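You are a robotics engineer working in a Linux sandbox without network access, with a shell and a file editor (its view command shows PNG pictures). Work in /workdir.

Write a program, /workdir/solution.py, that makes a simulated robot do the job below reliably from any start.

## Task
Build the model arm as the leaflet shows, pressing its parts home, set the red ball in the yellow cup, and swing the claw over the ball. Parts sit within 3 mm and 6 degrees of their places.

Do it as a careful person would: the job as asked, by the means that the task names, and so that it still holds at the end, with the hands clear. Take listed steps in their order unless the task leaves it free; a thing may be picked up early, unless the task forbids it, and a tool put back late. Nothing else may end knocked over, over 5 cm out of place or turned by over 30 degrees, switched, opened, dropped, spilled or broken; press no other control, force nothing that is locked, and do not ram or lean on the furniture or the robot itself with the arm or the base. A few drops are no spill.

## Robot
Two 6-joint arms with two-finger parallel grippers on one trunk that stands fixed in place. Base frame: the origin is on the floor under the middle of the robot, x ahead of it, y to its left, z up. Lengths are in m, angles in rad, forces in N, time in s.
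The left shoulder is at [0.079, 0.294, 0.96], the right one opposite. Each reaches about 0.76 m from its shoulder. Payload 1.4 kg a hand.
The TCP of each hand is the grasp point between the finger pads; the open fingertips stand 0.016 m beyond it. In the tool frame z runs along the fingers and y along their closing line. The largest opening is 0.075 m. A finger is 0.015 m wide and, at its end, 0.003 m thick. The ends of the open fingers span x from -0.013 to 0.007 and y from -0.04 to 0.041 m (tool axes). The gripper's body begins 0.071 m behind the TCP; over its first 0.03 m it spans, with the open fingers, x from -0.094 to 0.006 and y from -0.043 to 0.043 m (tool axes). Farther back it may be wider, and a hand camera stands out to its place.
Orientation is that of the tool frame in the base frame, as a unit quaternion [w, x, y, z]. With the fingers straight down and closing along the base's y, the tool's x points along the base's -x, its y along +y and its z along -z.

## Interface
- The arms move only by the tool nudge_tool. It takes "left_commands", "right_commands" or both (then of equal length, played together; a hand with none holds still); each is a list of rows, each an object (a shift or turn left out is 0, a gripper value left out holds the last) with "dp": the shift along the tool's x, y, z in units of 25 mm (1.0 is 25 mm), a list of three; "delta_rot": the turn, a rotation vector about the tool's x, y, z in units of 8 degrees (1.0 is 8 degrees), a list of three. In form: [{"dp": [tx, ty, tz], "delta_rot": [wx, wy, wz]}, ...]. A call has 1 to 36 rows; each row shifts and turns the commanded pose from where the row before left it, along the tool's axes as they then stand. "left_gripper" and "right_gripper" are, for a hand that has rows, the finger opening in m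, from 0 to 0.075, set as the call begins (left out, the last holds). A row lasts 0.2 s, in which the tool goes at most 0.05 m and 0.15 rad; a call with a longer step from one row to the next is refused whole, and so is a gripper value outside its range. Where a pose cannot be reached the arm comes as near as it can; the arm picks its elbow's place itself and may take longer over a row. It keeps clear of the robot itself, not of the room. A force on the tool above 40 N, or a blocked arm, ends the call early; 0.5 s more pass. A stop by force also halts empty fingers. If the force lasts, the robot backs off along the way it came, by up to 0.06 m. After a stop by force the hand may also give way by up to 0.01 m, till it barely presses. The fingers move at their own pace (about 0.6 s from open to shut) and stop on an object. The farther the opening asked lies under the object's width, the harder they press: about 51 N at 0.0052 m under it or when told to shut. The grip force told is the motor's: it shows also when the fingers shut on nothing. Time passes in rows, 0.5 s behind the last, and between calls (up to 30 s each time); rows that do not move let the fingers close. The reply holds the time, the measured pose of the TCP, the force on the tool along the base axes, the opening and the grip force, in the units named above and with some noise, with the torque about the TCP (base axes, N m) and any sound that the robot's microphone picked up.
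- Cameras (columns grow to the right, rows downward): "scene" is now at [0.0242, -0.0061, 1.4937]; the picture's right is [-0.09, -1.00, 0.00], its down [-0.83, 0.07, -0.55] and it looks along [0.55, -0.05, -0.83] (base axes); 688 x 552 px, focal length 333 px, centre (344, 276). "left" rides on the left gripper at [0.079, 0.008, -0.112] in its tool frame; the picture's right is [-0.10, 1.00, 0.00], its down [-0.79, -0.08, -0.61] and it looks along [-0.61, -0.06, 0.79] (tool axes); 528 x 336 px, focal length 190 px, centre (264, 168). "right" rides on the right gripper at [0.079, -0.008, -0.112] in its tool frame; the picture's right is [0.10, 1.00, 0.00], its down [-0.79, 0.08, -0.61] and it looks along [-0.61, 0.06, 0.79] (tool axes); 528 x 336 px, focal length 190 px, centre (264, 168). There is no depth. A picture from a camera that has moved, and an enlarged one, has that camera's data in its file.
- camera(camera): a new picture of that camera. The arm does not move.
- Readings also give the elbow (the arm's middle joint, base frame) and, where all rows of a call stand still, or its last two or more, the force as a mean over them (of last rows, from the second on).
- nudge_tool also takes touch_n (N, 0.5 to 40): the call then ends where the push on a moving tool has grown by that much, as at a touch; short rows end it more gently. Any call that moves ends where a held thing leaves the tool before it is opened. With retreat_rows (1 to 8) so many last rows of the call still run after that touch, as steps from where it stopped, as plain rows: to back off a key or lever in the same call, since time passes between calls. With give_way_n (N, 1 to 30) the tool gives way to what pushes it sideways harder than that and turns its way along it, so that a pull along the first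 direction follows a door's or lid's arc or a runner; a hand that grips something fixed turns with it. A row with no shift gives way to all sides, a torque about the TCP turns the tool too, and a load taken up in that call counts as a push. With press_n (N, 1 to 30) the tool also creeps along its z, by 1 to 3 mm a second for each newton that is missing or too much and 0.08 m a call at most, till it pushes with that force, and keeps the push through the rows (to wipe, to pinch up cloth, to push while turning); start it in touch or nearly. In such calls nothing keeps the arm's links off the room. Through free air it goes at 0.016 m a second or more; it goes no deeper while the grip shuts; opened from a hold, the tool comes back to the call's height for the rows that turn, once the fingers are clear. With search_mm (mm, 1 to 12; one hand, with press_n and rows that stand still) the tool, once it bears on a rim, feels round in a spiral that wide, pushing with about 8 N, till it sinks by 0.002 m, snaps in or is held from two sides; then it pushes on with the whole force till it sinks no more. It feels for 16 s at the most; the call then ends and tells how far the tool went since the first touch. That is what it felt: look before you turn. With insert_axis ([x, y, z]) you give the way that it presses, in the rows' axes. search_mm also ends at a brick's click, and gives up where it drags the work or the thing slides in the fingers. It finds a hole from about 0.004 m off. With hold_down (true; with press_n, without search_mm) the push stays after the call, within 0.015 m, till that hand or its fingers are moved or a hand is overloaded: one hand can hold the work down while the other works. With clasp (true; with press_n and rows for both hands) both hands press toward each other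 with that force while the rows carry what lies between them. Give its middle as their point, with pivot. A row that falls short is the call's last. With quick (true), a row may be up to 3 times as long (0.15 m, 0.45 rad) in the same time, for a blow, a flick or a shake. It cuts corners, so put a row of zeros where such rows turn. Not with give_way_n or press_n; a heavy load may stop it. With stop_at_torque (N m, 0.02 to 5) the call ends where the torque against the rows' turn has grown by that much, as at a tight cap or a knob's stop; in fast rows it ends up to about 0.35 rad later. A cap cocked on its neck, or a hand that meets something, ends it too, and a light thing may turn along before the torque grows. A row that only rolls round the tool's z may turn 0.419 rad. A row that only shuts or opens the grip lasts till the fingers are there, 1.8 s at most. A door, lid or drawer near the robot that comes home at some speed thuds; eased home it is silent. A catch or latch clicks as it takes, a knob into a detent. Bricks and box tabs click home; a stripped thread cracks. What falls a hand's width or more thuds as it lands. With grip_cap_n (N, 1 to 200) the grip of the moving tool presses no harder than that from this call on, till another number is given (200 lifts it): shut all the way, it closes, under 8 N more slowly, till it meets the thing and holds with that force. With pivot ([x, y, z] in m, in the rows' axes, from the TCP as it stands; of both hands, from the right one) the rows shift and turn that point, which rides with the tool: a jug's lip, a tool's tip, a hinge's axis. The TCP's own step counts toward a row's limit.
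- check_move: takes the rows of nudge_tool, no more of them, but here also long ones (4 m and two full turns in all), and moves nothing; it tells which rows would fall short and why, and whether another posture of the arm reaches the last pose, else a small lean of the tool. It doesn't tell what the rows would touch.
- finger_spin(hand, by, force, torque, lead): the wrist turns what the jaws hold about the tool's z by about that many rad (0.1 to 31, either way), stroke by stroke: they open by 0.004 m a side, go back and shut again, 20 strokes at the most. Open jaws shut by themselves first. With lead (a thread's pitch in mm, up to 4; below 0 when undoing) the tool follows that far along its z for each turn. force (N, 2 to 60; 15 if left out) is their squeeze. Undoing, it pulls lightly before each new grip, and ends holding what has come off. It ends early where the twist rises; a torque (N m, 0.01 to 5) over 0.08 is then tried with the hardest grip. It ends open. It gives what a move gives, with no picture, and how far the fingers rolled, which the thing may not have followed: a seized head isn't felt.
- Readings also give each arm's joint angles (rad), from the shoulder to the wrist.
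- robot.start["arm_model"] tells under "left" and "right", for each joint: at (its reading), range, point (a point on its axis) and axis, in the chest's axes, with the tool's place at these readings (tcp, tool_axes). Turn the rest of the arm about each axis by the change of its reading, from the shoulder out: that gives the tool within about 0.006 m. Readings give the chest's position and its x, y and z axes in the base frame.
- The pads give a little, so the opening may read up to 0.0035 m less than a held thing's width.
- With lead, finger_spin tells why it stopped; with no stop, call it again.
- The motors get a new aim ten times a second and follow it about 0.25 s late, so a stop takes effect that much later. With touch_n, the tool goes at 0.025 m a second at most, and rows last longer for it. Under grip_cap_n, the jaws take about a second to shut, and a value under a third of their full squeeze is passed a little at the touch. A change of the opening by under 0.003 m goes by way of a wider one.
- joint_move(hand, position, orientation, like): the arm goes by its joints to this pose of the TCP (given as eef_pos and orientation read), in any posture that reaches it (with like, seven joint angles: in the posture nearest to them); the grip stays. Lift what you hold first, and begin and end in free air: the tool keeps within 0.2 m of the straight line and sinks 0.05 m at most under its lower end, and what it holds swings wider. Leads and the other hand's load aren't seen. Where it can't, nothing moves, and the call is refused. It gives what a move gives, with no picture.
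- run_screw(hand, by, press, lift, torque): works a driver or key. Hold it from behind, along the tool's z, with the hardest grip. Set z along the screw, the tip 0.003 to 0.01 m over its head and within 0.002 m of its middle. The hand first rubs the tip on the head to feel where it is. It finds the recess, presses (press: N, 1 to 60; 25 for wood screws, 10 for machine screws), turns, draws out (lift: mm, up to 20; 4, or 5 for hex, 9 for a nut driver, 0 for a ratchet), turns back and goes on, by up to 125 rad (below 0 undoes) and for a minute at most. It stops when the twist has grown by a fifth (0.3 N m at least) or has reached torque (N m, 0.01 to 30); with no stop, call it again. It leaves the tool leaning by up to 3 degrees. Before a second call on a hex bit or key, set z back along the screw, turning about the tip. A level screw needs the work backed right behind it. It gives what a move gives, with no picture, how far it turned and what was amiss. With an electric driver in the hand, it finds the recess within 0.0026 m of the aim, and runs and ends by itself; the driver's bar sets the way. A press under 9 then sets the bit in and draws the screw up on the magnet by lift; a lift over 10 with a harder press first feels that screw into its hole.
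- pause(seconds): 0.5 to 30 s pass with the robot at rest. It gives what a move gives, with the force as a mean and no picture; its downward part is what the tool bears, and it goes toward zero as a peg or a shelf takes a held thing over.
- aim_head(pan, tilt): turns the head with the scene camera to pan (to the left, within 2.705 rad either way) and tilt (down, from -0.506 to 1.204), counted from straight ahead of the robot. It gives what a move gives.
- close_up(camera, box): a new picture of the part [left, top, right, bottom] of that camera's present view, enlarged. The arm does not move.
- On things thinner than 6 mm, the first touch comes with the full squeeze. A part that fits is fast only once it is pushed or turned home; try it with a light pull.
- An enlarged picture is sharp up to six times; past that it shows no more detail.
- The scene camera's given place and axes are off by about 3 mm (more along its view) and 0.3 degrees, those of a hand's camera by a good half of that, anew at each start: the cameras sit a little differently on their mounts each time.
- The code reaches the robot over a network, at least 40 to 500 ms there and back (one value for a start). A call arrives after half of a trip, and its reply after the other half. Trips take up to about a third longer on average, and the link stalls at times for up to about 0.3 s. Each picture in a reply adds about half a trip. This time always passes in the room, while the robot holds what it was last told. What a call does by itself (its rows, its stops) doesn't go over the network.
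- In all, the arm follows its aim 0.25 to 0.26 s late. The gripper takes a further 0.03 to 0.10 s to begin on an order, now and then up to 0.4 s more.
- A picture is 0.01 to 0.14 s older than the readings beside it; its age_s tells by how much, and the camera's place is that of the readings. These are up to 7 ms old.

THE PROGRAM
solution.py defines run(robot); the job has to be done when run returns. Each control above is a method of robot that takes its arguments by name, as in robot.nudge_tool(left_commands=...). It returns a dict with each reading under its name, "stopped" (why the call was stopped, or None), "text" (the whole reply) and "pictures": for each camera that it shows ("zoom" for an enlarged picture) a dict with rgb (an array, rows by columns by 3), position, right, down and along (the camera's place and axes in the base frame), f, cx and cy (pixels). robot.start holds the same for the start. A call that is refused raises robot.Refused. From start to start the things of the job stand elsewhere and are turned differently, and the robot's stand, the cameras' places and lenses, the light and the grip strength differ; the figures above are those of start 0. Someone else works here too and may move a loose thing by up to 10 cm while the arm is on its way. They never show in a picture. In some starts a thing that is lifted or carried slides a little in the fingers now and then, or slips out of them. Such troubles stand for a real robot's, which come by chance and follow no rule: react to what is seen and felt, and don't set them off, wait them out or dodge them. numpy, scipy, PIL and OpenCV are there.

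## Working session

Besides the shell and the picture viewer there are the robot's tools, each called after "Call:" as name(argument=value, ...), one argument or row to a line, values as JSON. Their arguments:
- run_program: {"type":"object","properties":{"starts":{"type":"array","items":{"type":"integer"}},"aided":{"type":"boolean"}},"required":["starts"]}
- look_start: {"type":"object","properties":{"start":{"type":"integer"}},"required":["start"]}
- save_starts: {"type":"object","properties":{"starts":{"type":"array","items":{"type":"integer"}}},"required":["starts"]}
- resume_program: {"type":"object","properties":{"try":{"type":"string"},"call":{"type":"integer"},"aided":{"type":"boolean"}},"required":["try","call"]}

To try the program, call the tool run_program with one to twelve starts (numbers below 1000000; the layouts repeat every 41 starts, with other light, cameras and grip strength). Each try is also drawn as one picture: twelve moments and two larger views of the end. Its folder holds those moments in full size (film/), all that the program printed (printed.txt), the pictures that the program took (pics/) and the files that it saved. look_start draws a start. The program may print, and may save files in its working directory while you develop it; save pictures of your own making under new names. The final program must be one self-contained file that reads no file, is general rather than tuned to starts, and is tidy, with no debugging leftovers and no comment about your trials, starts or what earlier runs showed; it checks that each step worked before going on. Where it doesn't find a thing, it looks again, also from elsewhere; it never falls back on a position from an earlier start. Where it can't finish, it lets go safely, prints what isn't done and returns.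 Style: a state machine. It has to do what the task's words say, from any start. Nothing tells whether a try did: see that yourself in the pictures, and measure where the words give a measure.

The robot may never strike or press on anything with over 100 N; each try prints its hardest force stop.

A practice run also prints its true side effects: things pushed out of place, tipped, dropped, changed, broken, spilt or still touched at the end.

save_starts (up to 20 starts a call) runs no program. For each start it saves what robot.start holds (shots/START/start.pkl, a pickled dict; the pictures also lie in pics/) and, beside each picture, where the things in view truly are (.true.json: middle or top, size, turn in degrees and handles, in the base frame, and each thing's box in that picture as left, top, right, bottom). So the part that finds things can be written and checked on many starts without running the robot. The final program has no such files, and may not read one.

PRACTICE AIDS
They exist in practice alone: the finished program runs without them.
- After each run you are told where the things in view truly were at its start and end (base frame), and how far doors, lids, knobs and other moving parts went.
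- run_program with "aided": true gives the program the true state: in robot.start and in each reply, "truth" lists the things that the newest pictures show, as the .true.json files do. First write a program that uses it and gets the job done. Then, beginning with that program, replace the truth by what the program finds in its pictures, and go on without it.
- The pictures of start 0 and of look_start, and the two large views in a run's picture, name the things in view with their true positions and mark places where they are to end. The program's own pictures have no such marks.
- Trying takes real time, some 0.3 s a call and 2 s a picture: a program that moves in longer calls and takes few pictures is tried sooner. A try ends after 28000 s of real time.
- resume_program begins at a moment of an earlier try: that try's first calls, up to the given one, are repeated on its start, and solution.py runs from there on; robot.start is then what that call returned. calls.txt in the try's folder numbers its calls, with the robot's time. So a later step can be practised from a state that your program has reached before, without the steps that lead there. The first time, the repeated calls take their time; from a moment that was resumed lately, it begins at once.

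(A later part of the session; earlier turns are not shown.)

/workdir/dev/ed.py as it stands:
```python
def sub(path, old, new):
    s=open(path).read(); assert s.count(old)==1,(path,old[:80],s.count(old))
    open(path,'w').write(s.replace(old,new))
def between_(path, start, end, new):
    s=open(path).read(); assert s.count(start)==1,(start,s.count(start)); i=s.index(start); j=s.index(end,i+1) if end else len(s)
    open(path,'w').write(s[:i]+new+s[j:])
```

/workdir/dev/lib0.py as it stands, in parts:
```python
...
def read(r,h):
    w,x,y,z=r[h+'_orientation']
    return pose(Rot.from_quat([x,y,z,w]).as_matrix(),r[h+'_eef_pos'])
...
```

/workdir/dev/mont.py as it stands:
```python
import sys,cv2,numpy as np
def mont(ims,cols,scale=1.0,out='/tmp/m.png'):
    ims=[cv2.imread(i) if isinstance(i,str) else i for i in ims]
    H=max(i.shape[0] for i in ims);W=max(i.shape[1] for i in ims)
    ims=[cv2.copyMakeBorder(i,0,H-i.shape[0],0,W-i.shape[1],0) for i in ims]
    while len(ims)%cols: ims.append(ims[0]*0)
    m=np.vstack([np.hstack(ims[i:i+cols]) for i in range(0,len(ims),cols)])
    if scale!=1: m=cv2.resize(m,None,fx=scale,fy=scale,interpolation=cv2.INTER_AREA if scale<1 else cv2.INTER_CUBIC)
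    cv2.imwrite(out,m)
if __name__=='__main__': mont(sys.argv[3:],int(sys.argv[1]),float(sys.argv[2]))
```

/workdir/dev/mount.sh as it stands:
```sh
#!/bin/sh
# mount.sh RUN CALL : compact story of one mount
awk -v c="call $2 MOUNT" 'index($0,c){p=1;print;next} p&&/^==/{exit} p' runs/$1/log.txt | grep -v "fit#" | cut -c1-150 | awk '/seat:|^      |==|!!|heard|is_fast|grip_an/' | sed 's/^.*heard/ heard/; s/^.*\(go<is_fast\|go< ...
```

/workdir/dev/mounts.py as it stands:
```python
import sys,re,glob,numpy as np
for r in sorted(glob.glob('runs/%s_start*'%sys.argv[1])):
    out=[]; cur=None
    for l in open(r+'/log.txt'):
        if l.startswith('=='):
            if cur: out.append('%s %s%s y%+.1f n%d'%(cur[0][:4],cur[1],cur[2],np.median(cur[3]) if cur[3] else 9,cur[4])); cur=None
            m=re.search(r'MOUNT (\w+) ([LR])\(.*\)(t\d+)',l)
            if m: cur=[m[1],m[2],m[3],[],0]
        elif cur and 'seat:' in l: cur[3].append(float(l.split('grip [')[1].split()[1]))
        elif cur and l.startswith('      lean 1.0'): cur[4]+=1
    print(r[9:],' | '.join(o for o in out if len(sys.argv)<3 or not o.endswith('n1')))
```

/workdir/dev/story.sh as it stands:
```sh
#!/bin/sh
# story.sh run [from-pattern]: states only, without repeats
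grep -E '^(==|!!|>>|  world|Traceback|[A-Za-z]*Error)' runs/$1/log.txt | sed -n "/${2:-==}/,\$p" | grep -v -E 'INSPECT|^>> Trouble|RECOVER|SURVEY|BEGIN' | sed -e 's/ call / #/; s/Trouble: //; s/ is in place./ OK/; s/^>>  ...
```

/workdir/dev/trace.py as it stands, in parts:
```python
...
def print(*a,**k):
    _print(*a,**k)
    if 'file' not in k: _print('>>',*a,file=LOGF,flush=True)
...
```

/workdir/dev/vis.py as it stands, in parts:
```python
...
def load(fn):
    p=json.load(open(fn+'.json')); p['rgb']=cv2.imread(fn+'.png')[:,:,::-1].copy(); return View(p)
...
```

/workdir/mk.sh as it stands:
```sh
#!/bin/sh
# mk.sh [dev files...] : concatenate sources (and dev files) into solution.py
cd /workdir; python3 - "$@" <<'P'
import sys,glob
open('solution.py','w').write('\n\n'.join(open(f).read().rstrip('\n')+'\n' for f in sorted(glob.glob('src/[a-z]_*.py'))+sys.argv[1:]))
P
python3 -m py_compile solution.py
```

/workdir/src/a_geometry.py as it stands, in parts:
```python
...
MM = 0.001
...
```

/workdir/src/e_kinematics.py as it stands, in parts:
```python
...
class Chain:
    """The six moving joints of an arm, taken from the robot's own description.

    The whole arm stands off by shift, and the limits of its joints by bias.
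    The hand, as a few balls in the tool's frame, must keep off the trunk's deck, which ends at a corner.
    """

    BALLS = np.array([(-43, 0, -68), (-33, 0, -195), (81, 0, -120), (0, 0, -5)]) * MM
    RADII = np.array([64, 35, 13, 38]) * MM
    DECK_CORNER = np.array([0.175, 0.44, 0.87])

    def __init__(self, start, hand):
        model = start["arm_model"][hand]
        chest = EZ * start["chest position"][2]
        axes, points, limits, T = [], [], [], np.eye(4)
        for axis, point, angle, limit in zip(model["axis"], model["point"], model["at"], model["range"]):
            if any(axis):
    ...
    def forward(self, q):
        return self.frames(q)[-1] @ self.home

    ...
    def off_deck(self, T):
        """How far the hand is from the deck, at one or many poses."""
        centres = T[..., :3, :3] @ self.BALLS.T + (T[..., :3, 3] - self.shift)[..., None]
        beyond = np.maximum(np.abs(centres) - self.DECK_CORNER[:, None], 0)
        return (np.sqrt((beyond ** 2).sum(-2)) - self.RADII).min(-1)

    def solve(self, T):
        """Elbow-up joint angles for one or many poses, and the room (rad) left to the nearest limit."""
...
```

```bash
cd /workdir; for s in 20 21 25 26; do echo "#### $s"; sh dev/story.sh 024_start$s | grep -B3 -A7 '^!!' | cut -c1-200; done; python3 dev/mounts.py 024 | tail -40
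```

```text
#### 20
   ok orange motor OK
== 414 #187 PICK strut R(507,56,5)t12/g38L c4.3 route 4.3
== 434 #196 MOUNT strut R(412,-274,60)t0/g38 c0.1 route 0.1
!! the strut does not go home
  world leaf(622,-34,131) boar(438,79,33) ball(576,-507,26) boom(374,153,27) gree(370,-13,20) weig(322,-44,5) weig(573,-348,5) jaw(446,-73,40) jaw(501,-75,40) missing [] 
== 609 #297 STAGE strut R(529,-272,0)t8/g38 c0.1 route 4.5
!! the strut lies 11 mm from where it was seen
  world leaf(622,-34,131) boar(438,79,33) ball(576,-507,26) boom(374,153,27) gree(370,-13,20) weig(322,-44,5) weig(573,-348,5) jaw(446,-73,40) jaw(501,-75,40) stru(528,-2
== 659 #324 EXAMINE  
  world leaf(622,-34,131) boar(438,79,33) ball(576,-507,26) boom(374,153,27) gree(370,-13,20) weig(322,-44,5) weig(573,-348,5) jaw(446,-73,40) jaw(501,-75,40) stru(528,-2
== 675 #330 PICK strut R(525,-265,0)t10/g38 c0.1 route 2.3
== 703 #343 MOUNT strut R(410,-274,60)t10/g38 c0.1 route 0.1
   ok strut OK
== 723 #354 PICK boom L(374,194,6)t0/g38 c0.2 route 3.6
!! the boom does not show as it was seen
  world leaf(622,-34,132) boar(438,79,33) ball(576,-507,26) gree(370,-13,20) weig(322,-44,5) weig(573,-348,5) jaw(446,-73,40) jaw(501,-75,40) boom(399,136,27) missing [] 
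== 754 #373 PICK boom L(396,177,5)t0/g38 c0.1 route 4.7
== 794 #386 STAGE boom L(402,133,5)t1/g38 c0.1 route 3.6
== 817 #398 PICK boom R(402,132,4)t20/g38 c0.1 route 0.4
== 849 #411 MOUNT boom R(432,-287,135)t21/g38 c0.1 route 0.1
   ok boom OK
== 875 #425 PICK weight R(322,-44,-0)t10/g48 c0.5 route 0.7
#### 21
== 942 #488 MOUNT jaw R(577,-386,151)t39/g42 c0.6 route 0.6
   ok left jaw OK
== 973 #510 PICK jaw L(545,-112,19)t26/g17L c5.7 route 13.3
!! the left hand stays 13 mm short of the jaw
  world leaf(675,-33,131) boar(495,72,34) ball(440,-511,26) jaw(536,-118,16) missing [] swing 29.2
== 1018 #536 PICK jaw L(558,-119,20)t30/g17L c5.8 route 15.6
== 1069 #551 HAND_OVER jaw L(439,70,160)t43/g19 c0.0 R(439,70,160)t61/g42 c0.0 route 6.9
== 1111 #571 MOUNT jaw R(551,-401,151)t31/g42 c0.1 route 0.1
   ok right jaw OK
== 1142 #591 PICK ball R(440,-511,-0)t20/g70 c0.3 route 0.8
== 1166 #604 MOUNT ball R(484,-416,31)t19/g70 c0.1 route 0.1
#### 25
== 1008 #498 MOUNT jaw R(646,-375,150)t45/g42 c0.2 route 0.2
   ok left jaw OK
== 1035 #515 PICK jaw R(629,-34,17)t30/g34L c3.0 route 17.0
!! the right hand stays 12 mm short of the jaw
  world leaf(731,-30,131) boar(546,84,33) ball(516,-495,26) jaw(628,-57,15) missing [] swing 29.7
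== 1094 #538 EXAMINE  
  world leaf(731,-30,131) boar(546,84,33) ball(516,-495,26) jaw(627,-57,16) missing [] swing 29.7
== 1109 #544 PICK jaw R(628,-34,19)t31/g34 c0.4 route 16.3
== 1156 #553 STAGE jaw R(487,2,19)t32/g34 c0.1 route 12.5
== 1178 #564 PICK jaw L(487,-0,20)t22/g28 c1.4 route 9.0
== 1217 #578 HAND_OVER jaw L(507,0,130)t46/g22 c0.0 R(507,0,130)t73/g42 c0.0 route 6.7
#### 26
== 616 #320 MOUNT weight R(518,-238,162)t21/g48 c0.0 route 0.0
   ok upper counterweight OK
== 634 #335 PICK green R(459,-29,5)t30/g75 c0.1 route 2.0
!! the green does not show as it was seen
  world leaf(726,-34,131) boar(526,65,33) ball(538,-511,26) jaw(536,-87,40) jaw(631,-49,18) gree(485,65,20) missing [] swing 55.2
== 655 #352 PICK green R(485,65,5)t38/g75 c0.2 route 3.6
== 686 #363 MOUNT green R(575,-278,151)t37/g75 c0.2 route 0.2
   ok green motor OK
== 713 #386 SWING  R(559,-267,135)t26/g42 c0.1 route 9.9
== 757 #406 PICK jaw L(550,-87,58)t59/g30 c0.4 route 9.5
== 794 #418 HAND_OVER jaw L(452,0,220)t56/g24 c0.0 R(452,0,220)t48/g42 c0.0 route 6.5
== 823 #436 MOUNT jaw R(633,-383,151)t44/g42 c0.3 route 0.3
   ok left jaw OK
== 842 #451 PICK jaw R(636,-28,13)t47/g30 c0.3 route 3.2
!! the right fingers shut to 0 mm on the jaw
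  world leaf(726,-34,131) boar(526,65,33) ball(538,-511,26) jaw(630,-48,18) missing [] swing 31.9
== 868 #473 EXAMINE  
  world leaf(726,-34,131) boar(526,65,33) ball(538,-511,26) jaw(592,-86,40) missing [] swing 31.9
== 880 #479 PICK jaw L(578,-87,58)t50/g42 c0.6 route 11.9
== 909 #491 HAND_OVER jaw L(492,0,130)t40/g36 c0.0 R(492,0,130)t62/g30 c0.0 route 9.0
== 940 #508 MOUNT jaw R(612,-395,151)t48/g30 c0.2 route 0.2
   ok right jaw OK
start20 cup Rt20 y+0.0 n1 | blue Rt9 y+0.3 n1 | cont Lt37 y-0.7 n1 | oran Rt10 y-0.1 n1 | stru Rt0 y+0.2 n6 | stru Rt10 y+0.2 n1 | boom Rt21 y+0.1 n1 | weig Rt10 y+0.0 n1 | weig Rt11 y-0.1 n1 | gree Rt9 y+0.2 n1 | jaw Rt21 y-1.6 n1 | jaw Rt19 y-0.4 n2 | ball Rt37 y-0.1 n1
start21 cup Rt30 y+0.2 n1 | blue Rt30 y-0.1 n1 | cont Rt30 y+0.4 n1 | oran Rt49 y-1.0 n1 | stru Rt30 y+0.1 n1 | boom Rt21 y+0.1 n1 | weig Rt21 y-0.1 n1 | weig Rt21 y-0.1 n1 | gree Rt21 y+0.1 n1 | jaw Rt39 y-0.3 n1 | jaw Rt31 y-0.6 n1 | ball Rt19 y+0.1 n1
start22 cup Rt30 y+0.3 n1 | blue Rt20 y+0.2 n1 | cont Lt38 y-0.6 n1 | oran Lt50 y+0.1 n1 | stru Lt51 y+0.2 n1 | boom Rt30 y+0.0 n1 | weig Rt10 y-0.1 n1 | weig Rt20 y-0.2 n1 | gree Rt20 y-1.0 n1 | jaw Rt20 y+0.2 n1 | jaw Rt49 y-1.0 n1 | ball Rt19 y+0.2 n1
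start23 cup Rt0 y+0.8 n1 | blue Rt10 y+0.4 n1 | cont Lt50 y-1.8 n1 | oran Lt49 y+0.4 n3 | stru Rt39 y+0.2 n1 | boom Rt20 y+0.1 n1 | weig Rt11 y-0.2 n1 | weig Rt38 y+0.0 n1 | gree Rt20 y+0.1 n1 | jaw Rt38 y-0.5 n1 | jaw Rt30 y-0.7 n1 | ball Rt10 y+0.0 n1
start24 cup Rt0 y-0.2 n1 | blue Rt19 y+0.1 n1 | cont Lt37 y-0.6 n2 | oran Rt20 y+0.0 n1 | stru Lt51 y+0.2 n1 | boom Rt30 y+0.0 n1 | weig Rt20 y+0.0 n1 | weig Lt51 y-0.1 n1 | gree Rt30 y+0.0 n1 | jaw Rt59 y-1.4 n1 | jaw Rt19 y+0.3 n1 | ball Rt50 y-0.1 n1
start25 cup Rt38 y+0.5 n1 | blue Rt30 y-0.2 n1 | cont Rt30 y-0.4 n1 | oran Rt30 y+0.2 n1 | stru Rt10 y-0.1 n1 | boom Rt30 y+0.0 n1 | weig Rt20 y-0.2 n1 | weig Rt20 y-0.1 n1 | gree Rt28 y+0.1 n4 | jaw Rt45 y+0.0 n1 | jaw Rt38 y-1.2 n3 | ball Rt10 y+0.1 n1
start26 cup Rt38 y+0.1 n1 | blue Rt30 y+0.1 n1 | cont Rt21 y-1.2 n1 | oran Rt43 y+0.1 n1 | stru Rt10 y+0.0 n1 | boom Rt31 y+0.0 n1 | weig Rt21 y-0.3 n1 | weig Rt21 y-0.2 n1 | gree Rt37 y+0.2 n1 | jaw Rt44 y+0.0 n1 | jaw Rt48 y-1.2 n1 | ball Rt10 y+0.0 n1
start27 cup Rt0 y+0.2 n1 | blue Lt29 y-0.1 n1 | cont Lt10 y+0.6 n1 | oran Lt20 y-0.1 n1 | stru Lt30 y+0.0 n1 | boom Lt38 y-0.1 n1 | weig Rt10 y+0.1 n1
start28 cup Rt19 y+0.2 n1 | blue Rt10 y+0.4 n1 | cont Lt51 y+0.8 n1 | oran Rt49 y+0.0 n1 | stru Rt21 y+0.1 n1 | boom Rt31 y+0.0 n1 | weig Rt21 y-0.1 n1 | weig Rt30 y-0.3 n1 | gree Rt20 y+0.2 n1 | jaw Rt43 y-0.3 n1 | jaw Rt30 y-0.9 n1 | ball Rt10 y+0.1 n1
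start29 cup Rt38 y-0.1 n1 | blue Rt39 y+0.1 n1 | cont Lt44 y-0.2 n1 | oran Lt51 y-0.1 n1 | stru Rt11 y+0.0 n1 | boom Rt38 y+0.1 n1 | weig Rt20 y-0.1 n1 | weig Rt21 y-0.1 n1 | gree Rt30 y+0.7 n1 | jaw Rt50 y+0.8 n1 | jaw Rt50 y-0.2 n2 | ball Rt10 y-0.1 n1
```

```bash
cd /workdir; W=330 sh dev/mount.sh 024_start20 196; awk '/call 187 PICK/{p=1} /call 196/{p=0} p' runs/024_start20/log.txt | cut -c1-200; awk '/call 297 STAGE/{p=1} /call 324/{p=0} p' runs/024_start20/log.txt | cut -c1-200 | head -50
```

```text
== 434 call 196 MOUNT strut R(412,-274,60)t0/g38 c0.1 route 0.1; 
 OFF [22.5 24.5 51.7 | -1.0 -3.5 0.5] grip [-1.0 -0.7 -1.3 | -0.0 3.4 -0.0]; 
 OFF [4.7 -1.6 18.5 | -2.4 -4.3 -0.8] grip [0.0 -0.2 -3.1 | 0.5 7.3 1.4]; 
 OFF [2.8 -0.1 16.2 | -1.8 -1.9 -1.0] grip [0.2 0.0 -3.6 | 0.6 7.7 2.1]; l1.0  [ 1.5 -0.3 12. ]; l3.0  [ 1.6 -0.2 11.8]; w1.2  [ 1.9 0.4 12.2]; w2.4  [ 2.5 0.1 12.3]; 
 OFF [2.3 -0.2 12.7 | -0.1 -0.5 -0.1] grip [0.2 0.1 -3.4 | 0.6 7.7 2.0]; 
 OFF [3.5 -0.2 15.4 | -0.0 -0.5 -0.1] grip [0.2 0.1 -3.4 | 0.6 7.6 2.0]; l1.0  [ 0.8 -0.2 12.1]; l3.0  [ 1.2 -0.1 11.8]; w1.2  [ 2.3 0.2 12.2]; w2.4  [ 2.6 1. 12. ]; 
 OFF [2.0 0.3 12.6 | -0.2 -0.5 0.1] grip [0.2 0.1 -3.3 | 0.5 7.7 1.9]; 
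 OFF [2.8 0.3 15.1 | -0.1 -0.4 0.1] grip [0.2 0.1 -3.4 | 0.5 7.7 1.9]; l1.0  [ 0.6 0.2 11.7]; l3.0  [ 0.8 0.3 11.5]; w1.2  [ 1.3 0.4 12.2]; w2.4  [ 1.6 0.7 12.1]; 
 OFF [2.6 -0.1 12.5 | -0.1 -0.7 0.3] grip [0.2 0.2 -3.3 | 0.5 7.7 1.8]; 
 OFF [2.7 0.1 17.1 | -0.2 -1.0 0.2] grip [0.2 0.2 -3.3 | 0.5 7.7 1.8]; l1.0  [ 1.1 -0.3 11.7]; l3.0  [ 1.6 -0.3 11.5]; w1.2  [ 2.4 0.3 12. ]; w2.4  [ 2.6 0.6 12. ]; 
 OFF [0.7 0.2 12.6 | -0.3 -0.8 0.3] grip [0.2 0.2 -3.2 | 0.4 7.8 1.7]; 
 OFF [0.4 0.3 17.1 | -0.3 -1.1 0.1] grip [0.2 0.3 -3.3 | 0.4 7.8 1.7]; 
 OFF [2.8 1.1 16.7 | -0.1 -1.6 0.3] grip [0.3 0.3 -3.4 | 0.4 7.8 1.7]; l1.0  [ 0.8 -0.1 11.9]; l3.0  [ 1.5 -0.2 11.6]; w1.2  [ 1.9 0. 12. ]; w2.4  [ 2.3 0.6 11.9]; 
 OFF [2.0 1.9 12.8 | -0.2 -0.4 0.1] grip [0.2 0.3 -3.2 | 0.4 7.8 1.6]; 
 OFF [0.6 2.1 14.6 | -0.2 0.1 0.2] grip [0.2 0.3 -3.2 | 0.4 7.8 1.6]; 
 OFF [2.2 -1.0 13.6 | -1.2 -0.3 0.3] grip [0.2 0.3 -3.2 | 0.4 7.7 1.8]; 
 OFF [0.5 -0.8 14.0 | -1.3 0.0 0.2] grip [0.1 0.3 -3.0 | 0.2 7.7 1.5]; 
 OFF [1.8 -1.5 13.9 | -1.6 -0.3 0.1] grip [0.2 0.3 -3.1 | 0.2 7.7 1.6]; l1.0  [ 0.6 0.1 11.7]; l3.0  [ 0.8 0.1 11.4]; w1.2  [ 1.9 0.4 11.5]; w2.4  [ 2.2 0.4 11.5]; 
 OFF [1.6 -1.3 12.4 | -0.4 -0.7 0.5] grip [0.2 0.4 -3.2 | 0.3 7.8 1.5];!! Trouble: the strut does not go home;

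== 414 call 187 PICK strut R(507,56,5)t12/g38L c4.3 route 4.3
   420 r travel<pick<pick n19 at [492.5  45.3 889.6] miss [-0.7 0.8 -2.2 | -0.0 0.0 -0.1] w38.2 F [2.9, 2.3, -0.6] 
     fit#40/146 find_self 15 [2.4 -2.5 2.1 | 0.2 -0.0 -0.2] m0.67 n859
     fit#40/147 find_self 15 [2.4 -2.5 2.1 | 0.2 -0.0 -0.2] m0.67 n857
     fit#40/148 find_part strut [0.0 0.0 -0.1 | 0.3 0.1 0.1] m0.87 n376
     fit#40/149 find_part strut [0.1 -0.0 -0.2 | 0.3 0.1 0.1] m0.87 n376
   425 r go<pick<pick n9 at [500.4  50.  809.5] miss [0.9 -0.5 -1.2 | -0.1 -0.1 -0.1] w38.2 F [2.1, 1.2, -0.1] 
     fit#41/150 find_self 15 [-1.1 1.3 -0.5 | 0.3 0.1 0.7] m0.69 n719
     fit#41/151 find_self 15 [-1.1 1.2 -0.5 | 0.3 0.1 0.7] m0.69 n718
     fit#41/152 find_part strut [-0.2 0.2 0.4 | 0.3 0.2 -0.6] m0.91 n379
   428 r go<pick<pick n7 at [505.4  50.8 779.8] miss [-0.9 0.2 -0.7 | -0.1 0.2 -0.0] w38.2 F [-2.3, -1.4, 0.2] 
     fit#42/153 find_self 15 [0.8 -0.3 0.9 | 0.0 -0.1 0.2] m0.71 n641
     fit#42/154 find_part strut [-0.0 -0.0 -0.0 | -0.1 0.2 -0.2] m0.87 n339
   431 r shut_on<pick<pick n1 at [504.   51.8 778.9]  w19.6 F [-4.9, -3.2, 0.3] 
   434 r pick<pick n10 at [504.6  50.  816.8] miss [-0.6 1.8 4.1 | 0.2 -0.3 -0.0] w19.5 F [-2.2, -1.1, -1.4] 
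     fit#43/155 find_load strut [0.6 1.4 1.4 | 2.3 1.6 -0.6] m0.74 n139
     fit#43/156 find_load strut [0.8 -1.1 -1.7 | -0.1 0.2 -0.8] m0.78 n138
     fit#43/157 find_load strut [-1.2 1.3 2.4 | 0.4 0.5 -0.7] m0.77 n139
== 609 call 297 STAGE strut R(529,-272,0)t8/g38 c0.1 route 4.5
   626 r travel<hover<lay_down n22 at [ 531.9 -274.2  812. ] miss [-1.0 -1.6 0.9 | -0.1 0.3 -0.1] w18.9 F [4.7, -0.9, -0.8] 
     fit#62/266 find_load strut [-0.6 -0.1 0.1 | -0.3 -0.2 -0.1] m0.73 n134
     fit#62/267 find_load strut [0.4 -0.8 -0.9 | -0.2 -0.1 0.0] m0.72 n133
     fit#62/268 find_load strut [-0.7 1.2 2.4 | -0.1 0.0 -0.2] m0.74 n135
     fit#62/269 find_self 14 [-0.5 -2.0 1.2 | 0.5 -0.0 -0.7] m0.59 n788
     fit#62/270 find_self 14 [-2.5 -2.9 -2.4 | -0.3 0.3 -0.3] m0.87 n799
   630 r go<lay_down<stage n10 at [ 531.4 -277.3  779.7] miss [-0.5 1.6 -1.9 | 0.0 0.1 0.2] w18.9 F [-5.8, 0.6, -1.0] 
   631 r trim<lay_down<stage n3 at [ 531.5 -278.1  779.8] miss [-0.9 0.9 -1.9 | -0.1 0.3 0.0] w18.9 F [-3.2, -0.2, -0.8] 
   633 r trim<lay_down<stage n3 at [ 532.4 -277.4  779.7] miss [-2.2 0.0 -1.6 | 0.2 0.5 -0.3] w18.9 F [-2.2, 0.1, -1.0] 
     fit#63/271 find_load strut [-0.5 -0.4 0.3 | 0.4 0.1 -0.0] m0.59 n132
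     fit#63/272 find_load strut [0.5 -1.0 -2.0 | -0.2 -0.2 0.0] m0.62 n134
     fit#63/273 find_load strut [-0.5 1.0 2.2 | 0.3 0.2 -0.1] m0.61 n132
     fit#63/274 find_load strut [-0.0 0.0 0.2 | 0.0 -0.0 0.0] m0.60 n132
     fit#63/275 find_load strut [0.4 -1.0 2.9 | -0.0 0.1 -0.3] m0.61 n134
     fit#63/276 find_load strut [-1.0 2.6 4.3 | 1.2 0.2 0.0] m0.46 n167
     fit#63/277 find_load strut [-1.9 4.5 6.8 | 2.6 0.8 0.1] m0.61 n120
     fit#63/278 find_load strut [-1.1 3.4 3.2 | 0.2 0.2 -0.3] m0.62 n133
     fit#63/279 find_load strut [-0.7 2.4 7.6 | 0.5 0.3 -0.3] m0.62 n132
     fit#63/280 find_load strut [-0.1 -0.5 0.1 | 2.8 0.8 0.1] m0.68 n149
     fit#63/281 find_load strut [0.2 -1.2 2.4 | 1.7 0.3 0.1] m0.55 n160
     fit#63/282 find_load strut [0.9 -0.7 -0.1 | -1.5 0.3 0.3] m0.47 n172
     fit#63/283 find_load strut [-0.5 1.0 1.1 | 3.8 1.1 0.0] m0.65 n142
     fit#63/284 find_load strut [-0.5 0.9 3.6 | 2.0 0.2 0.1] m0.53 n148
     fit#63/285 find_load strut [0.2 1.0 0.1 | -1.7 0.3 0.2] m0.45 n152
     fit#63/286 find_load strut [-1.8 4.9 1.9 | 5.0 1.7 0.0] m0.60 n134
     fit#63/287 find_load strut [-1.3 3.5 4.7 | 5.0 1.7 -0.1] m0.61 n136
     fit#63/288 find_load strut [-1.3 3.5 7.4 | 3.0 0.9 -0.2] m0.49 n140
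     fit#63/289 find_load strut [0.6 -2.3 -0.5 | 1.3 -0.1 -0.0] m0.53 n154
     fit#63/290 find_load strut [0.2 -1.1 -0.8 | 6.1 1.8 0.2] m0.46 n168
     fit#63/291 find_load strut [0.6 -0.7 0.8 | 2.9 1.6 0.5] m0.49 n176
     fit#63/292 find_load strut [-0.9 2.5 -0.9 | 0.7 0.3 0.5] m0.68 n142
     fit#63/293 find_load strut [-0.4 1.3 3.0 | 1.4 0.7 0.5] m0.69 n143
     fit#63/294 find_load strut [0.6 -0.9 2.6 | 2.5 1.3 0.2] m0.63 n154
     fit#63/295 find_load strut [-0.8 2.5 2.7 | 0.1 0.3 0.3] m0.53 n113
     fit#63/296 find_load strut [-0.5 2.3 1.0 | -2.9 -0.6 -0.2] m0.62 n131
     fit#63/297 find_load strut [-0.1 1.3 4.9 | -2.3 -0.3 -0.2] m0.54 n130
     fit#63/298 find_load strut [0.7 -2.0 -1.2 | 0.4 0.2 0.5] m0.69 n142
     fit#63/299 find_load strut [1.2 -3.2 0.0 | 0.4 0.3 0.2] m0.61 n154
     fit#63/300 find_load strut [2.7 -4.4 -4.2 | -1.2 1.0 0.3] m0.43 n164
     fit#63/301 find_load strut [-1.3 2.6 0.9 | 7.4 2.0 0.0] m0.54 n158
     fit#63/302 find_load strut [-0.9 2.9 -0.4 | 3.1 1.5 0.3] m0.38 n162
     fit#63/303 find_load strut [-0.7 2.5 0.9 | 1.5 1.1 0.2] m0.43 n163
     fit#63/304 find_load strut [-1.4 3.3 4.5 | 3.8 0.8 -0.0] m0.50 n133
     fit#63/305 find_load strut [-2.1 5.1 5.5 | 8.1 2.3 0.0] m0.54 n148
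     fit#63/306 find_load strut [-1.3 4.9 1.6 | 4.2 2.4 0.2] m0.45 n153
     fit#63/307 find_load strut [0.1 -0.1 -4.8 | 2.4 1.2 0.3] m0.36 n162
     fit#63/308 find_load strut [-0.1 0.4 -0.3 | 0.3 0.3 0.2] m0.38 n165
     fit#63/309 find_load strut [0.3 -0.7 2.3 | 0.2 0.3 0.3] m0.43 n163
     fit#63/310 find_load strut [0.1 0.1 0.9 | 1.0 0.6 0.6] m0.52 n117
```

```bash
cd /workdir; export OMP_NUM_THREADS=1; awk '/call 196 MOUNT/{p=1} p&&n++<34' runs/024_start20/log.txt | cut -c1-170; C=2 S=1 python3 dev/show.py 024_start20 43 45 47 47r
```

```text
== 434 call 196 MOUNT strut R(412,-274,60)t0/g38 c0.1 route 0.1
   440 r travel<hover<fit_part n18 at [ 432.6 -251.4  882.5] miss [-0.3 0.1 2.0 | 0.0 -0.2 0.5] w19.5 F [0.8, 0.0, -0.9] 
     fit#44/158 find_load strut [1.6 -0.2 0.9 | -0.6 -1.0 0.0] m0.60 n138
     fit#44/159 find_load strut [1.6 -0.8 -1.7 | -0.6 -1.1 -0.0] m0.61 n136
     fit#44/160 find_load strut [-0.4 0.1 1.2 | -0.2 -0.5 -0.0] m0.55 n135
     fit#44/161 find_self 5 [-2.0 -1.4 -1.8 | -0.3 0.3 0.0] m0.93 n1267
     fit#44/162 find_model 2 [0.0 -0.0 0.0 | 0.0 -0.0 0.1] m0.89 n306
     fit#44/163 find_seat orange [-0.0 -0.0 0.2 | 0.1 -0.1 0.0] m0.84 n175
    seat: part is off [22.5 24.5 51.7 | -1.0 -3.5 0.5] swing 54.0 grip [-1.0 -0.7 -1.3 | -0.0 3.4 -0.0]
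   444 r go<align<fit_part n9 at [ 415.9 -275.9  848.8] miss [-0.1 0.2 -0.0 | 0.0 0.0 -0.0] w19.2 F [-0.7, -0.3, -0.4] 
     fit#45/164 find_load strut [1.7 -0.7 0.5 | -2.0 -2.5 -0.5] m0.52 n131
     fit#45/165 find_load strut [0.2 -0.1 -0.4 | -1.1 -1.5 -0.9] m0.67 n134
     fit#45/166 find_load strut [-1.8 0.8 2.9 | -0.7 -0.5 -0.8] m0.64 n132
     fit#45/167 find_self 5 [-1.2 0.1 -0.7 | -0.2 0.2 0.2] m0.90 n1140
     fit#45/168 find_model 2 [0.0 -0.0 0.0 | 0.0 -0.0 -0.7] m0.90 n234
     fit#45/169 find_seat orange [-0.1 -0.3 0.0 | 0.0 0.0 -0.0] m0.83 n95
    seat: part is off [4.7 -1.6 18.5 | -2.4 -4.3 -0.8] swing 53.3 grip [0.0 -0.2 -3.1 | 0.5 7.3 1.4]
   446 r line_up<align<fit_part n3 at [ 417.3 -276.   845.6] miss [-1.1 1.0 0.9 | 0.3 -0.0 0.3] w19.2 F [-0.6, -0.2, -0.6] 
   448 r line_up<align<fit_part n3 at [ 415.5 -275.6  846.2] miss [0.7 0.5 -0.2 | 0.1 -0.2 0.1] w19.2 F [-0.1, 0.2, -0.8] 
   449 r line_up<align<fit_part n3 at [ 415.8 -275.1  846.2] miss [0.5 -0.1 -0.1 | -0.1 -0.1 -0.0] w19.2 F [-0.2, -0.8, -0.3] 
   451 r line_up<align<fit_part n3 at [ 415.8 -275.2  846.3] miss [0.4 0.1 -0.2 | 0.1 -0.2 -0.0] w19.2 F [1.1, -0.9, -0.2] 
   453 r line_up<align<fit_part n3 at [ 415.9 -275.3  846.2] miss [0.4 0.1 0.0 | -0.1 0.0 0.0] w19.2 F [0.6, -1.7, -1.0] 
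     fit#46/170 find_load strut [-0.3 -0.0 0.5 | -0.4 -0.2 -0.7] m0.75 n135
     fit#46/171 find_load strut [0.5 -0.3 -0.9 | -0.6 -0.8 -0.5] m0.75 n136
     fit#46/172 find_load strut [-1.7 0.8 3.2 | -0.3 -0.3 -0.5] m0.77 n135
     fit#46/173 find_self 5 [-0.8 -0.5 -0.3 | 0.1 0.2 -0.1] m0.92 n1118
     fit#46/174 find_model 2 [0.0 -0.0 0.0 | 0.0 -0.0 0.0] m0.92 n229
     fit#46/175 find_seat orange [-0.3 -0.1 -0.2 | -0.1 -0.1 0.0] m0.79 n94
    seat: part is off [2.8 -0.1 16.2 | -1.8 -1.9 -1.0] swing 53.3 grip [0.2 0.0 -3.6 | 0.6 7.7 2.1]
   456 r line_up<align<fit_part n3 at [ 416.4 -274.8  846.6] miss [0.0 -0.3 -0.1 | 0.0 -0.0 0.3] w19.2 F [1.1, -0.6, -1.6] 
   457 r lean<find_pegs<fit_part n2 at [ 415.6 -275.   842.2]  w19.2 F [-1.4, 0.6, 6.9] 
      lean 1.0 N part-point [ 1.5 -0.3 12. ]
   458 r lean<find_pegs<fit_part n2 at [ 415.7 -274.9  842. ]  w19.2 F [-1.9, 1.0, 6.0] 
      lean 3.0 N part-point [ 1.6 -0.2 11.8]
```

View /tmp/m.png

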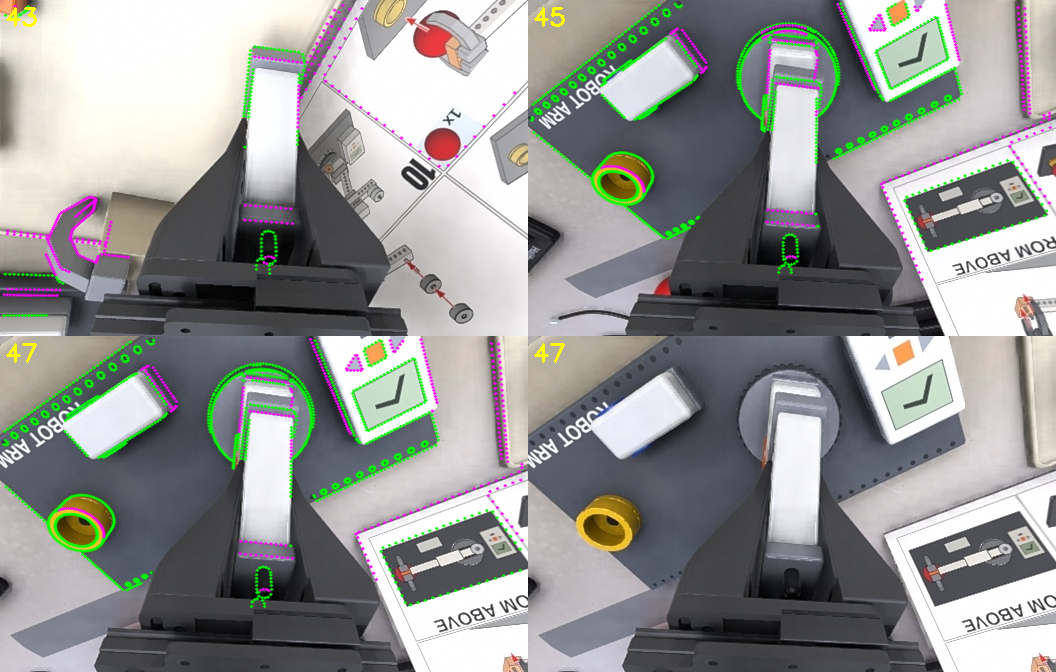

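```bash
cd /workdir; export OMP_NUM_THREADS=1; awk '/call 510 PICK/{p=1} /RECOVER/{p=0} p' runs/024_start21/log.txt | cut -c1-170;  awk '/call 515 PICK/{p=1} /RECOVER/{p=0} p' runs/024_start25/log.txt | cut -c1-170
```

```text
== 973 call 510 PICK jaw L(545,-112,19)t26/g17L c5.7 route 13.3
   985 r travel<park<hand_for n14 at [ 178.4 -596.9  973.3] miss [2.4 -0.4 -1.6 | 0.4 0.0 0.3] w42.0 F [-0.3, 2.1, -1.4] 
   993 l travel<pick<pick n27 at [484.8 -88.4 865.9] miss [-0.8 7.9 1.0 | 1.0 0.6 0.5] w17.0 F [2.4, -3.6, -0.4] 
     fit#129/471 find_self 15 [-0.5 -1.1 4.1 | -0.8 0.1 0.5] m0.80 n1123
     fit#129/472 find_part jaw [-1.7 -0.6 0.0 | -0.0 0.0 0.1] m0.56 n70
     fit#129/473 find_part jaw [-1.8 0.3 -0.1 | -1.0 1.4 1.3] m0.50 n66
     fit#129/474 find_part jaw [-1.8 0.3 -0.2 | -1.0 1.4 1.3] m0.50 n66
   996 l go<pick<pick n8 at [492.  -98.6 791.8] miss [-1.1 -2.0 0.2 | 0.1 0.1 -0.3] w17.0 F [-0.9, 0.5, -1.2] 
     fit#130/475 find_self 15 [-2.2 -2.0 0.7 | -0.1 -0.1 -0.1] m0.73 n930
   998 l trim<pick<pick n3 at [493.  -98.1 791.6] miss [-2.3 -2.3 -0.4 | -0.0 0.0 -0.3] w17.0 F [-1.1, 2.1, -0.3] 
   999 l trim<pick<pick n3 at [491.4 -99.7 791.3] miss [-0.5 -0.6 0.0 | -0.2 0.2 -0.0] w17.0 F [0.3, 0.1, -0.2] 
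   1001 l go<pick<pick n7 at [ 500.7 -111.   779.8] miss [-6.4 3.0 -15.9 | 0.8 1.3 -0.6] w17.0 F [-0.1, 0.9, 2.6] 
     fit#131/476 find_self 15 [-0.5 -1.5 -0.0 | 0.1 -0.3 -0.1] m0.66 n807
     fit#131/477 find_self 15 [3.1 -2.4 -0.4 | 0.1 -0.6 -1.4] m0.51 n780
     fit#131/478 find_part jaw [0.9 -0.4 0.0 | -0.0 0.0 0.2] m0.15 n67
     fit#131/479 find_part jaw [2.8 -2.7 0.4 | 0.3 -0.4 -2.7] m0.36 n70
     fit#131/480 find_part jaw [6.9 -2.7 0.0 | -0.2 0.2 -0.2] m0.58 n78
   1003 l trim<pick<pick n3 at [ 506.1 -114.9  779.8] miss [-4.5 5.2 -15.8 | 1.1 1.3 -0.1] w17.0 F [-5.6, 7.8, 3.0] 
   1005 l trim<pick<pick n3 at [ 507.8 -113.3  779.9] miss [-6.2 2.9 -15.9 | 1.4 1.3 -0.2] w17.0 F [0.9, 0.2, 6.0] 
   1006 l trim<pick<pick n3 at [ 507.9 -112.7  779.3] miss [-6.5 2.1 -15.4 | 0.8 1.8 -0.3] w17.0 F [-2.5, 3.0, 4.9] 
!! Trouble: the left hand stays 13 mm short of the jaw
>> Trouble: the left hand stays 13 mm short of the jaw.
== 1035 call 515 PICK jaw R(629,-34,17)t30/g34L c3.0 route 17.0
   1070 r travel<pick<pick n16 at [587.6 -35.3 876.1] miss [-4.2 -2.4 -5.9 | -1.0 1.1 -0.2] w33.9 F [1.8, 0.6, -0.3] 
     fit#134/522 find_self 15 [0.1 1.3 0.9 | 0.2 -0.1 -0.0] m0.74 n330
     fit#134/523 find_part jaw [-0.3 -0.1 -0.1 | 0.2 -0.1 -0.4] m0.58 n115
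     fit#134/524 find_part jaw [-0.3 -0.0 -0.1 | 0.4 -0.4 -0.5] m0.56 n114
     fit#134/525 find_part jaw [-0.3 -0.0 -0.1 | 0.4 -0.4 -0.5] m0.56 n114
   1073 r go<pick<pick n9 at [604.5 -31.9 793.4] miss [2.6 -0.9 3.4 | 0.4 -0.5 -0.3] w33.9 F [5.9, 3.8, 0.3] 
     fit#135/526 find_self 15 [1.5 0.8 1.6 | 0.1 -0.4 -0.0] m0.76 n306
     fit#135/527 find_part jaw [-0.2 -0.1 0.1 | 0.1 -0.1 -0.0] m0.58 n83
   1074 r trim<pick<pick n3 at [606.5 -32.3 796.2] miss [0.3 -0.6 0.1 | -0.1 0.0 0.0] w33.9 F [4.2, 2.8, -0.2] 
   1077 r go<pick<pick n7 at [617.3 -28.9 767.8] miss [-1.5 -2.3 1.6 | -0.1 0.5 0.0] w33.9 F [5.5, 3.2, -0.3] 
     fit#136/528 find_self 15 [-0.2 2.5 0.1 | 0.2 -0.1 0.2] m0.70 n269
     fit#136/529 find_self 15 [-0.2 2.5 0.1 | 0.1 -0.1 0.2] m0.70 n268
   1079 r trim<pick<pick n3 at [619.8 -30.4 778.6] miss [-4.0 -1.1 -9.3 | -0.5 0.7 -0.0] w33.9 F [5.3, 2.7, 1.2] 
   1080 r trim<pick<pick n3 at [613.4 -32.9 764.6] miss [2.3 1.6 4.8 | 0.5 -0.4 0.2] w33.9 F [-4.6, -3.6, -0.7] 
   1082 r trim<pick<pick n3 at [622.6 -28.4 778.9] miss [-6.1 -2.9 -10.0 | -0.7 1.3 -0.0] w33.9 F [5.0, 2.6, 0.7] 
!! Trouble: the right hand stays 12 mm short of the jaw
>> Trouble: the right hand stays 12 mm short of the jaw.
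```

```bash
cd /workdir; export OMP_NUM_THREADS=1 OPENBLAS_NUM_THREADS=1; (LIM=12 timeout 560 python3 dev/t_plan.py 1 3 5 7 11 2>&1 | cut -c1-330) > /tmp/p1 & (LIM=12 timeout 560 python3 dev/t_plan.py 0 6 13 15 17 2>&1 | cut -c1-330) > /tmp/p2; wait; cat /tmp/p1 /tmp/p2
```

```text
== start 1
14.7 right ja SWIN R(497,-407,135)t21/g42 c0.1 to 42 PICK R(531,-275,13)t41/g34 c0.1 STAG R(467,82,18)t41/g34 c0.1 SWIN R(501,-411,135)t21/g42 c0.1 to 54 PICK L(467,82,18)t11/g29 c1.1 HAND L(470,0,130)t44/g23 c0.0 R(470,0,130)t46/g42 c0.0 MOUN R(590,-308,151)t30/g42 c0.6 166s
== start 0
total 62s 106 MB
== start 6
13.7 left jaw SWIN R(467,-270,135)t20/g38 c0.1 to 20 PICK R(559,-349,13)t9/g34L c2.2 STAG R(362,40,18)t9/g34 c0.1 PICK L(362,40,18)t11/g25 c0.4 HAND L(386,70,160)t43/g19 c0.0 R(386,70,160)t48/g42 c0.0 MOUN R(509,-404,151)t20/g42 c0.2 90s
99.0 right ja missing 0s
total 146s 108 MB
== start 13
total 23s 108 MB
== start 15
15.2 right ja SWIN R(452,-179,135)t20/g38 c0.1 to 20 PICK R(623,-237,13)t25/g26L c2.0 STAG R(394,174,18)t27/g26 c1.0 PICK L(394,174,18)t11/g28 c1.2 HAND L(385,70,160)t36/g22 c0.0 R(385,70,160)t57/g42 c0.0 MOUN R(476,-320,151)t20/g42 c0.2 101s
total 182s 108 MB
== start 17
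total 43s 108 MB
```

```bash
cd /workdir; export OMP_NUM_THREADS=1 OPENBLAS_NUM_THREADS=1; cat > /tmp/a.py <<'E'
exec(open('dev/vis.py').read())
import timeit
st=pickle.load(open('shots/0/start.pkl','rb')); ch=Chain(st,'left')
for n in (1,30,10000):
    T=np.array([ch.forward(np.random.rand(6)+.2) for _ in range(n)]).squeeze()
    print(n,timeit.timeit(lambda:ch.solve(T),number=50)/50*1e3,timeit.timeit(lambda:ch.off_deck(T),number=50)/50*1e3)
E
python3 /tmp/a.py; uptime; ps aux --sort=-%cpu | head -4 | cut -c1-150
```

```text
1 0.3886133400374092 0.040969219990074635
30 0.7844880399352405 0.09566794004058465
10000 37.22156050003832 16.01271873994847
 03:16:05 up 11:19,  0 users,  load average: 0.92, 1.43, 1.10
USER       PID %CPU %MEM    VSZ   RSS TTY      STAT START   TIME COMMAND
root      8256  0.7  0.0      0     0 ?        I    00:20   1:18 [kdamond.0]
root         1  0.5  0.3  69620 15172 ?        S<Ll Dec21   3:38 /process_api --firecracker-init --addr 0.0.0.0:2024 --max-ws-buffer-size 32768 --bloc
```

```bash
cd /workdir; export OMP_NUM_THREADS=1 OPENBLAS_NUM_THREADS=1; cat > /tmp/e5.py <<'E'
exec(open('dev/ed.py').read())
sub('src/e_kinematics.py','''        centres = T[..., :3, :3] @ self.BALLS.T + (T[..., :3, 3] - self.shift)[..., None]
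        beyond = np.maximum(np.abs(centres) - self.DECK_CORNER[:, None], 0)
        return (np.sqrt((beyond ** 2).sum(-2)) - self.RADII).min(-1)
''','''        centres = np.tensordot(self.BALLS, T[..., :3, :], (1, -1))
        beyond = np.maximum(np.abs(centres - self.shift) - self.DECK_CORNER, 0)
        return (np.sqrt(beyond ** 2 @ np.ones(3)).T - self.RADII).T.min(0)
''')
sub('src/e_kinematics.py','''    BALLS = np.array([(-43, 0, -68), (-33, 0, -195), (81, 0, -120), (0, 0, -5)]) * MM
''','''    BALLS = np.array([(-0.043, 0, -0.068, 1), (-0.033, 0, -0.195, 1), (0.081, 0, -0.12, 1), (0, 0, -0.005, 1)])
''')
E
python3 /tmp/e5.py; ./mk.sh; python3 /tmp/a.py; head -12 dev/vis.py; cat >> /tmp/a.py <<'E'
T=np.array([ch.forward(np.array(q)) for q in[(.133,.008,2.768,-.184,1.63,.01),(.148,-.414,2.676,.305,1.643,.037),(.1,.5,1.5,1,1.5,0)]]); print(ch.off_deck(T),ch.off_deck(T[0]),ch.off_deck(np.array([T,T])),ch.solve(T)[1])
E
python3 /tmp/a.py | tail -3
```

```text
1 0.44230133993551135 0.05676936008967459
30 0.9129486000165343 0.1370539799972903
10000 31.995443659980083 10.019297239923617
import sys,json,pickle,glob,os,time
for f in sorted(glob.glob('/workdir/src/[a-y]_*.py')): exec(compile(open(f).read(),f,'exec'))
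sys.path.insert(0,'/workdir/dev')
from mont import mont
np.set_printoptions(precision=2,suppress=True,linewidth=200)
def load(fn):
    p=json.load(open(fn+'.json')); p['rgb']=cv2.imread(fn+'.png')[:,:,::-1].copy(); return View(p)
def draw(v,bodies,others=(),s=2,crop=None,im=None):
    o=Outline(v,bodies,others,most=4000)
    im=cv2.resize(v.rgb[:,:,::-1],None,fx=s,fy=s,interpolation=cv2.INTER_CUBIC if s>=1 else cv2.INTER_AREA)
    for p,sg in zip(o.pixels,o.signed): cv2.circle(im,tuple(np.round(((p+.5)*s-.5)*16).astype(int)),14,(0,255,0) if sg else (255,0,255),-1,cv2.LINE_AA,4)
    if crop and len(o):
10000 19.131341540050926 5.638904900115449
[-0.01  0.04  0.21] -0.006947153843215443 [[-0.01  0.04  0.21]
 [-0.01  0.04  0.21]] [-0.06  0.06  0.54]
```

```bash
cd /workdir; ./mk.sh dev/trace.py; cp -r src bak/src028
```

```text
(no output)
```

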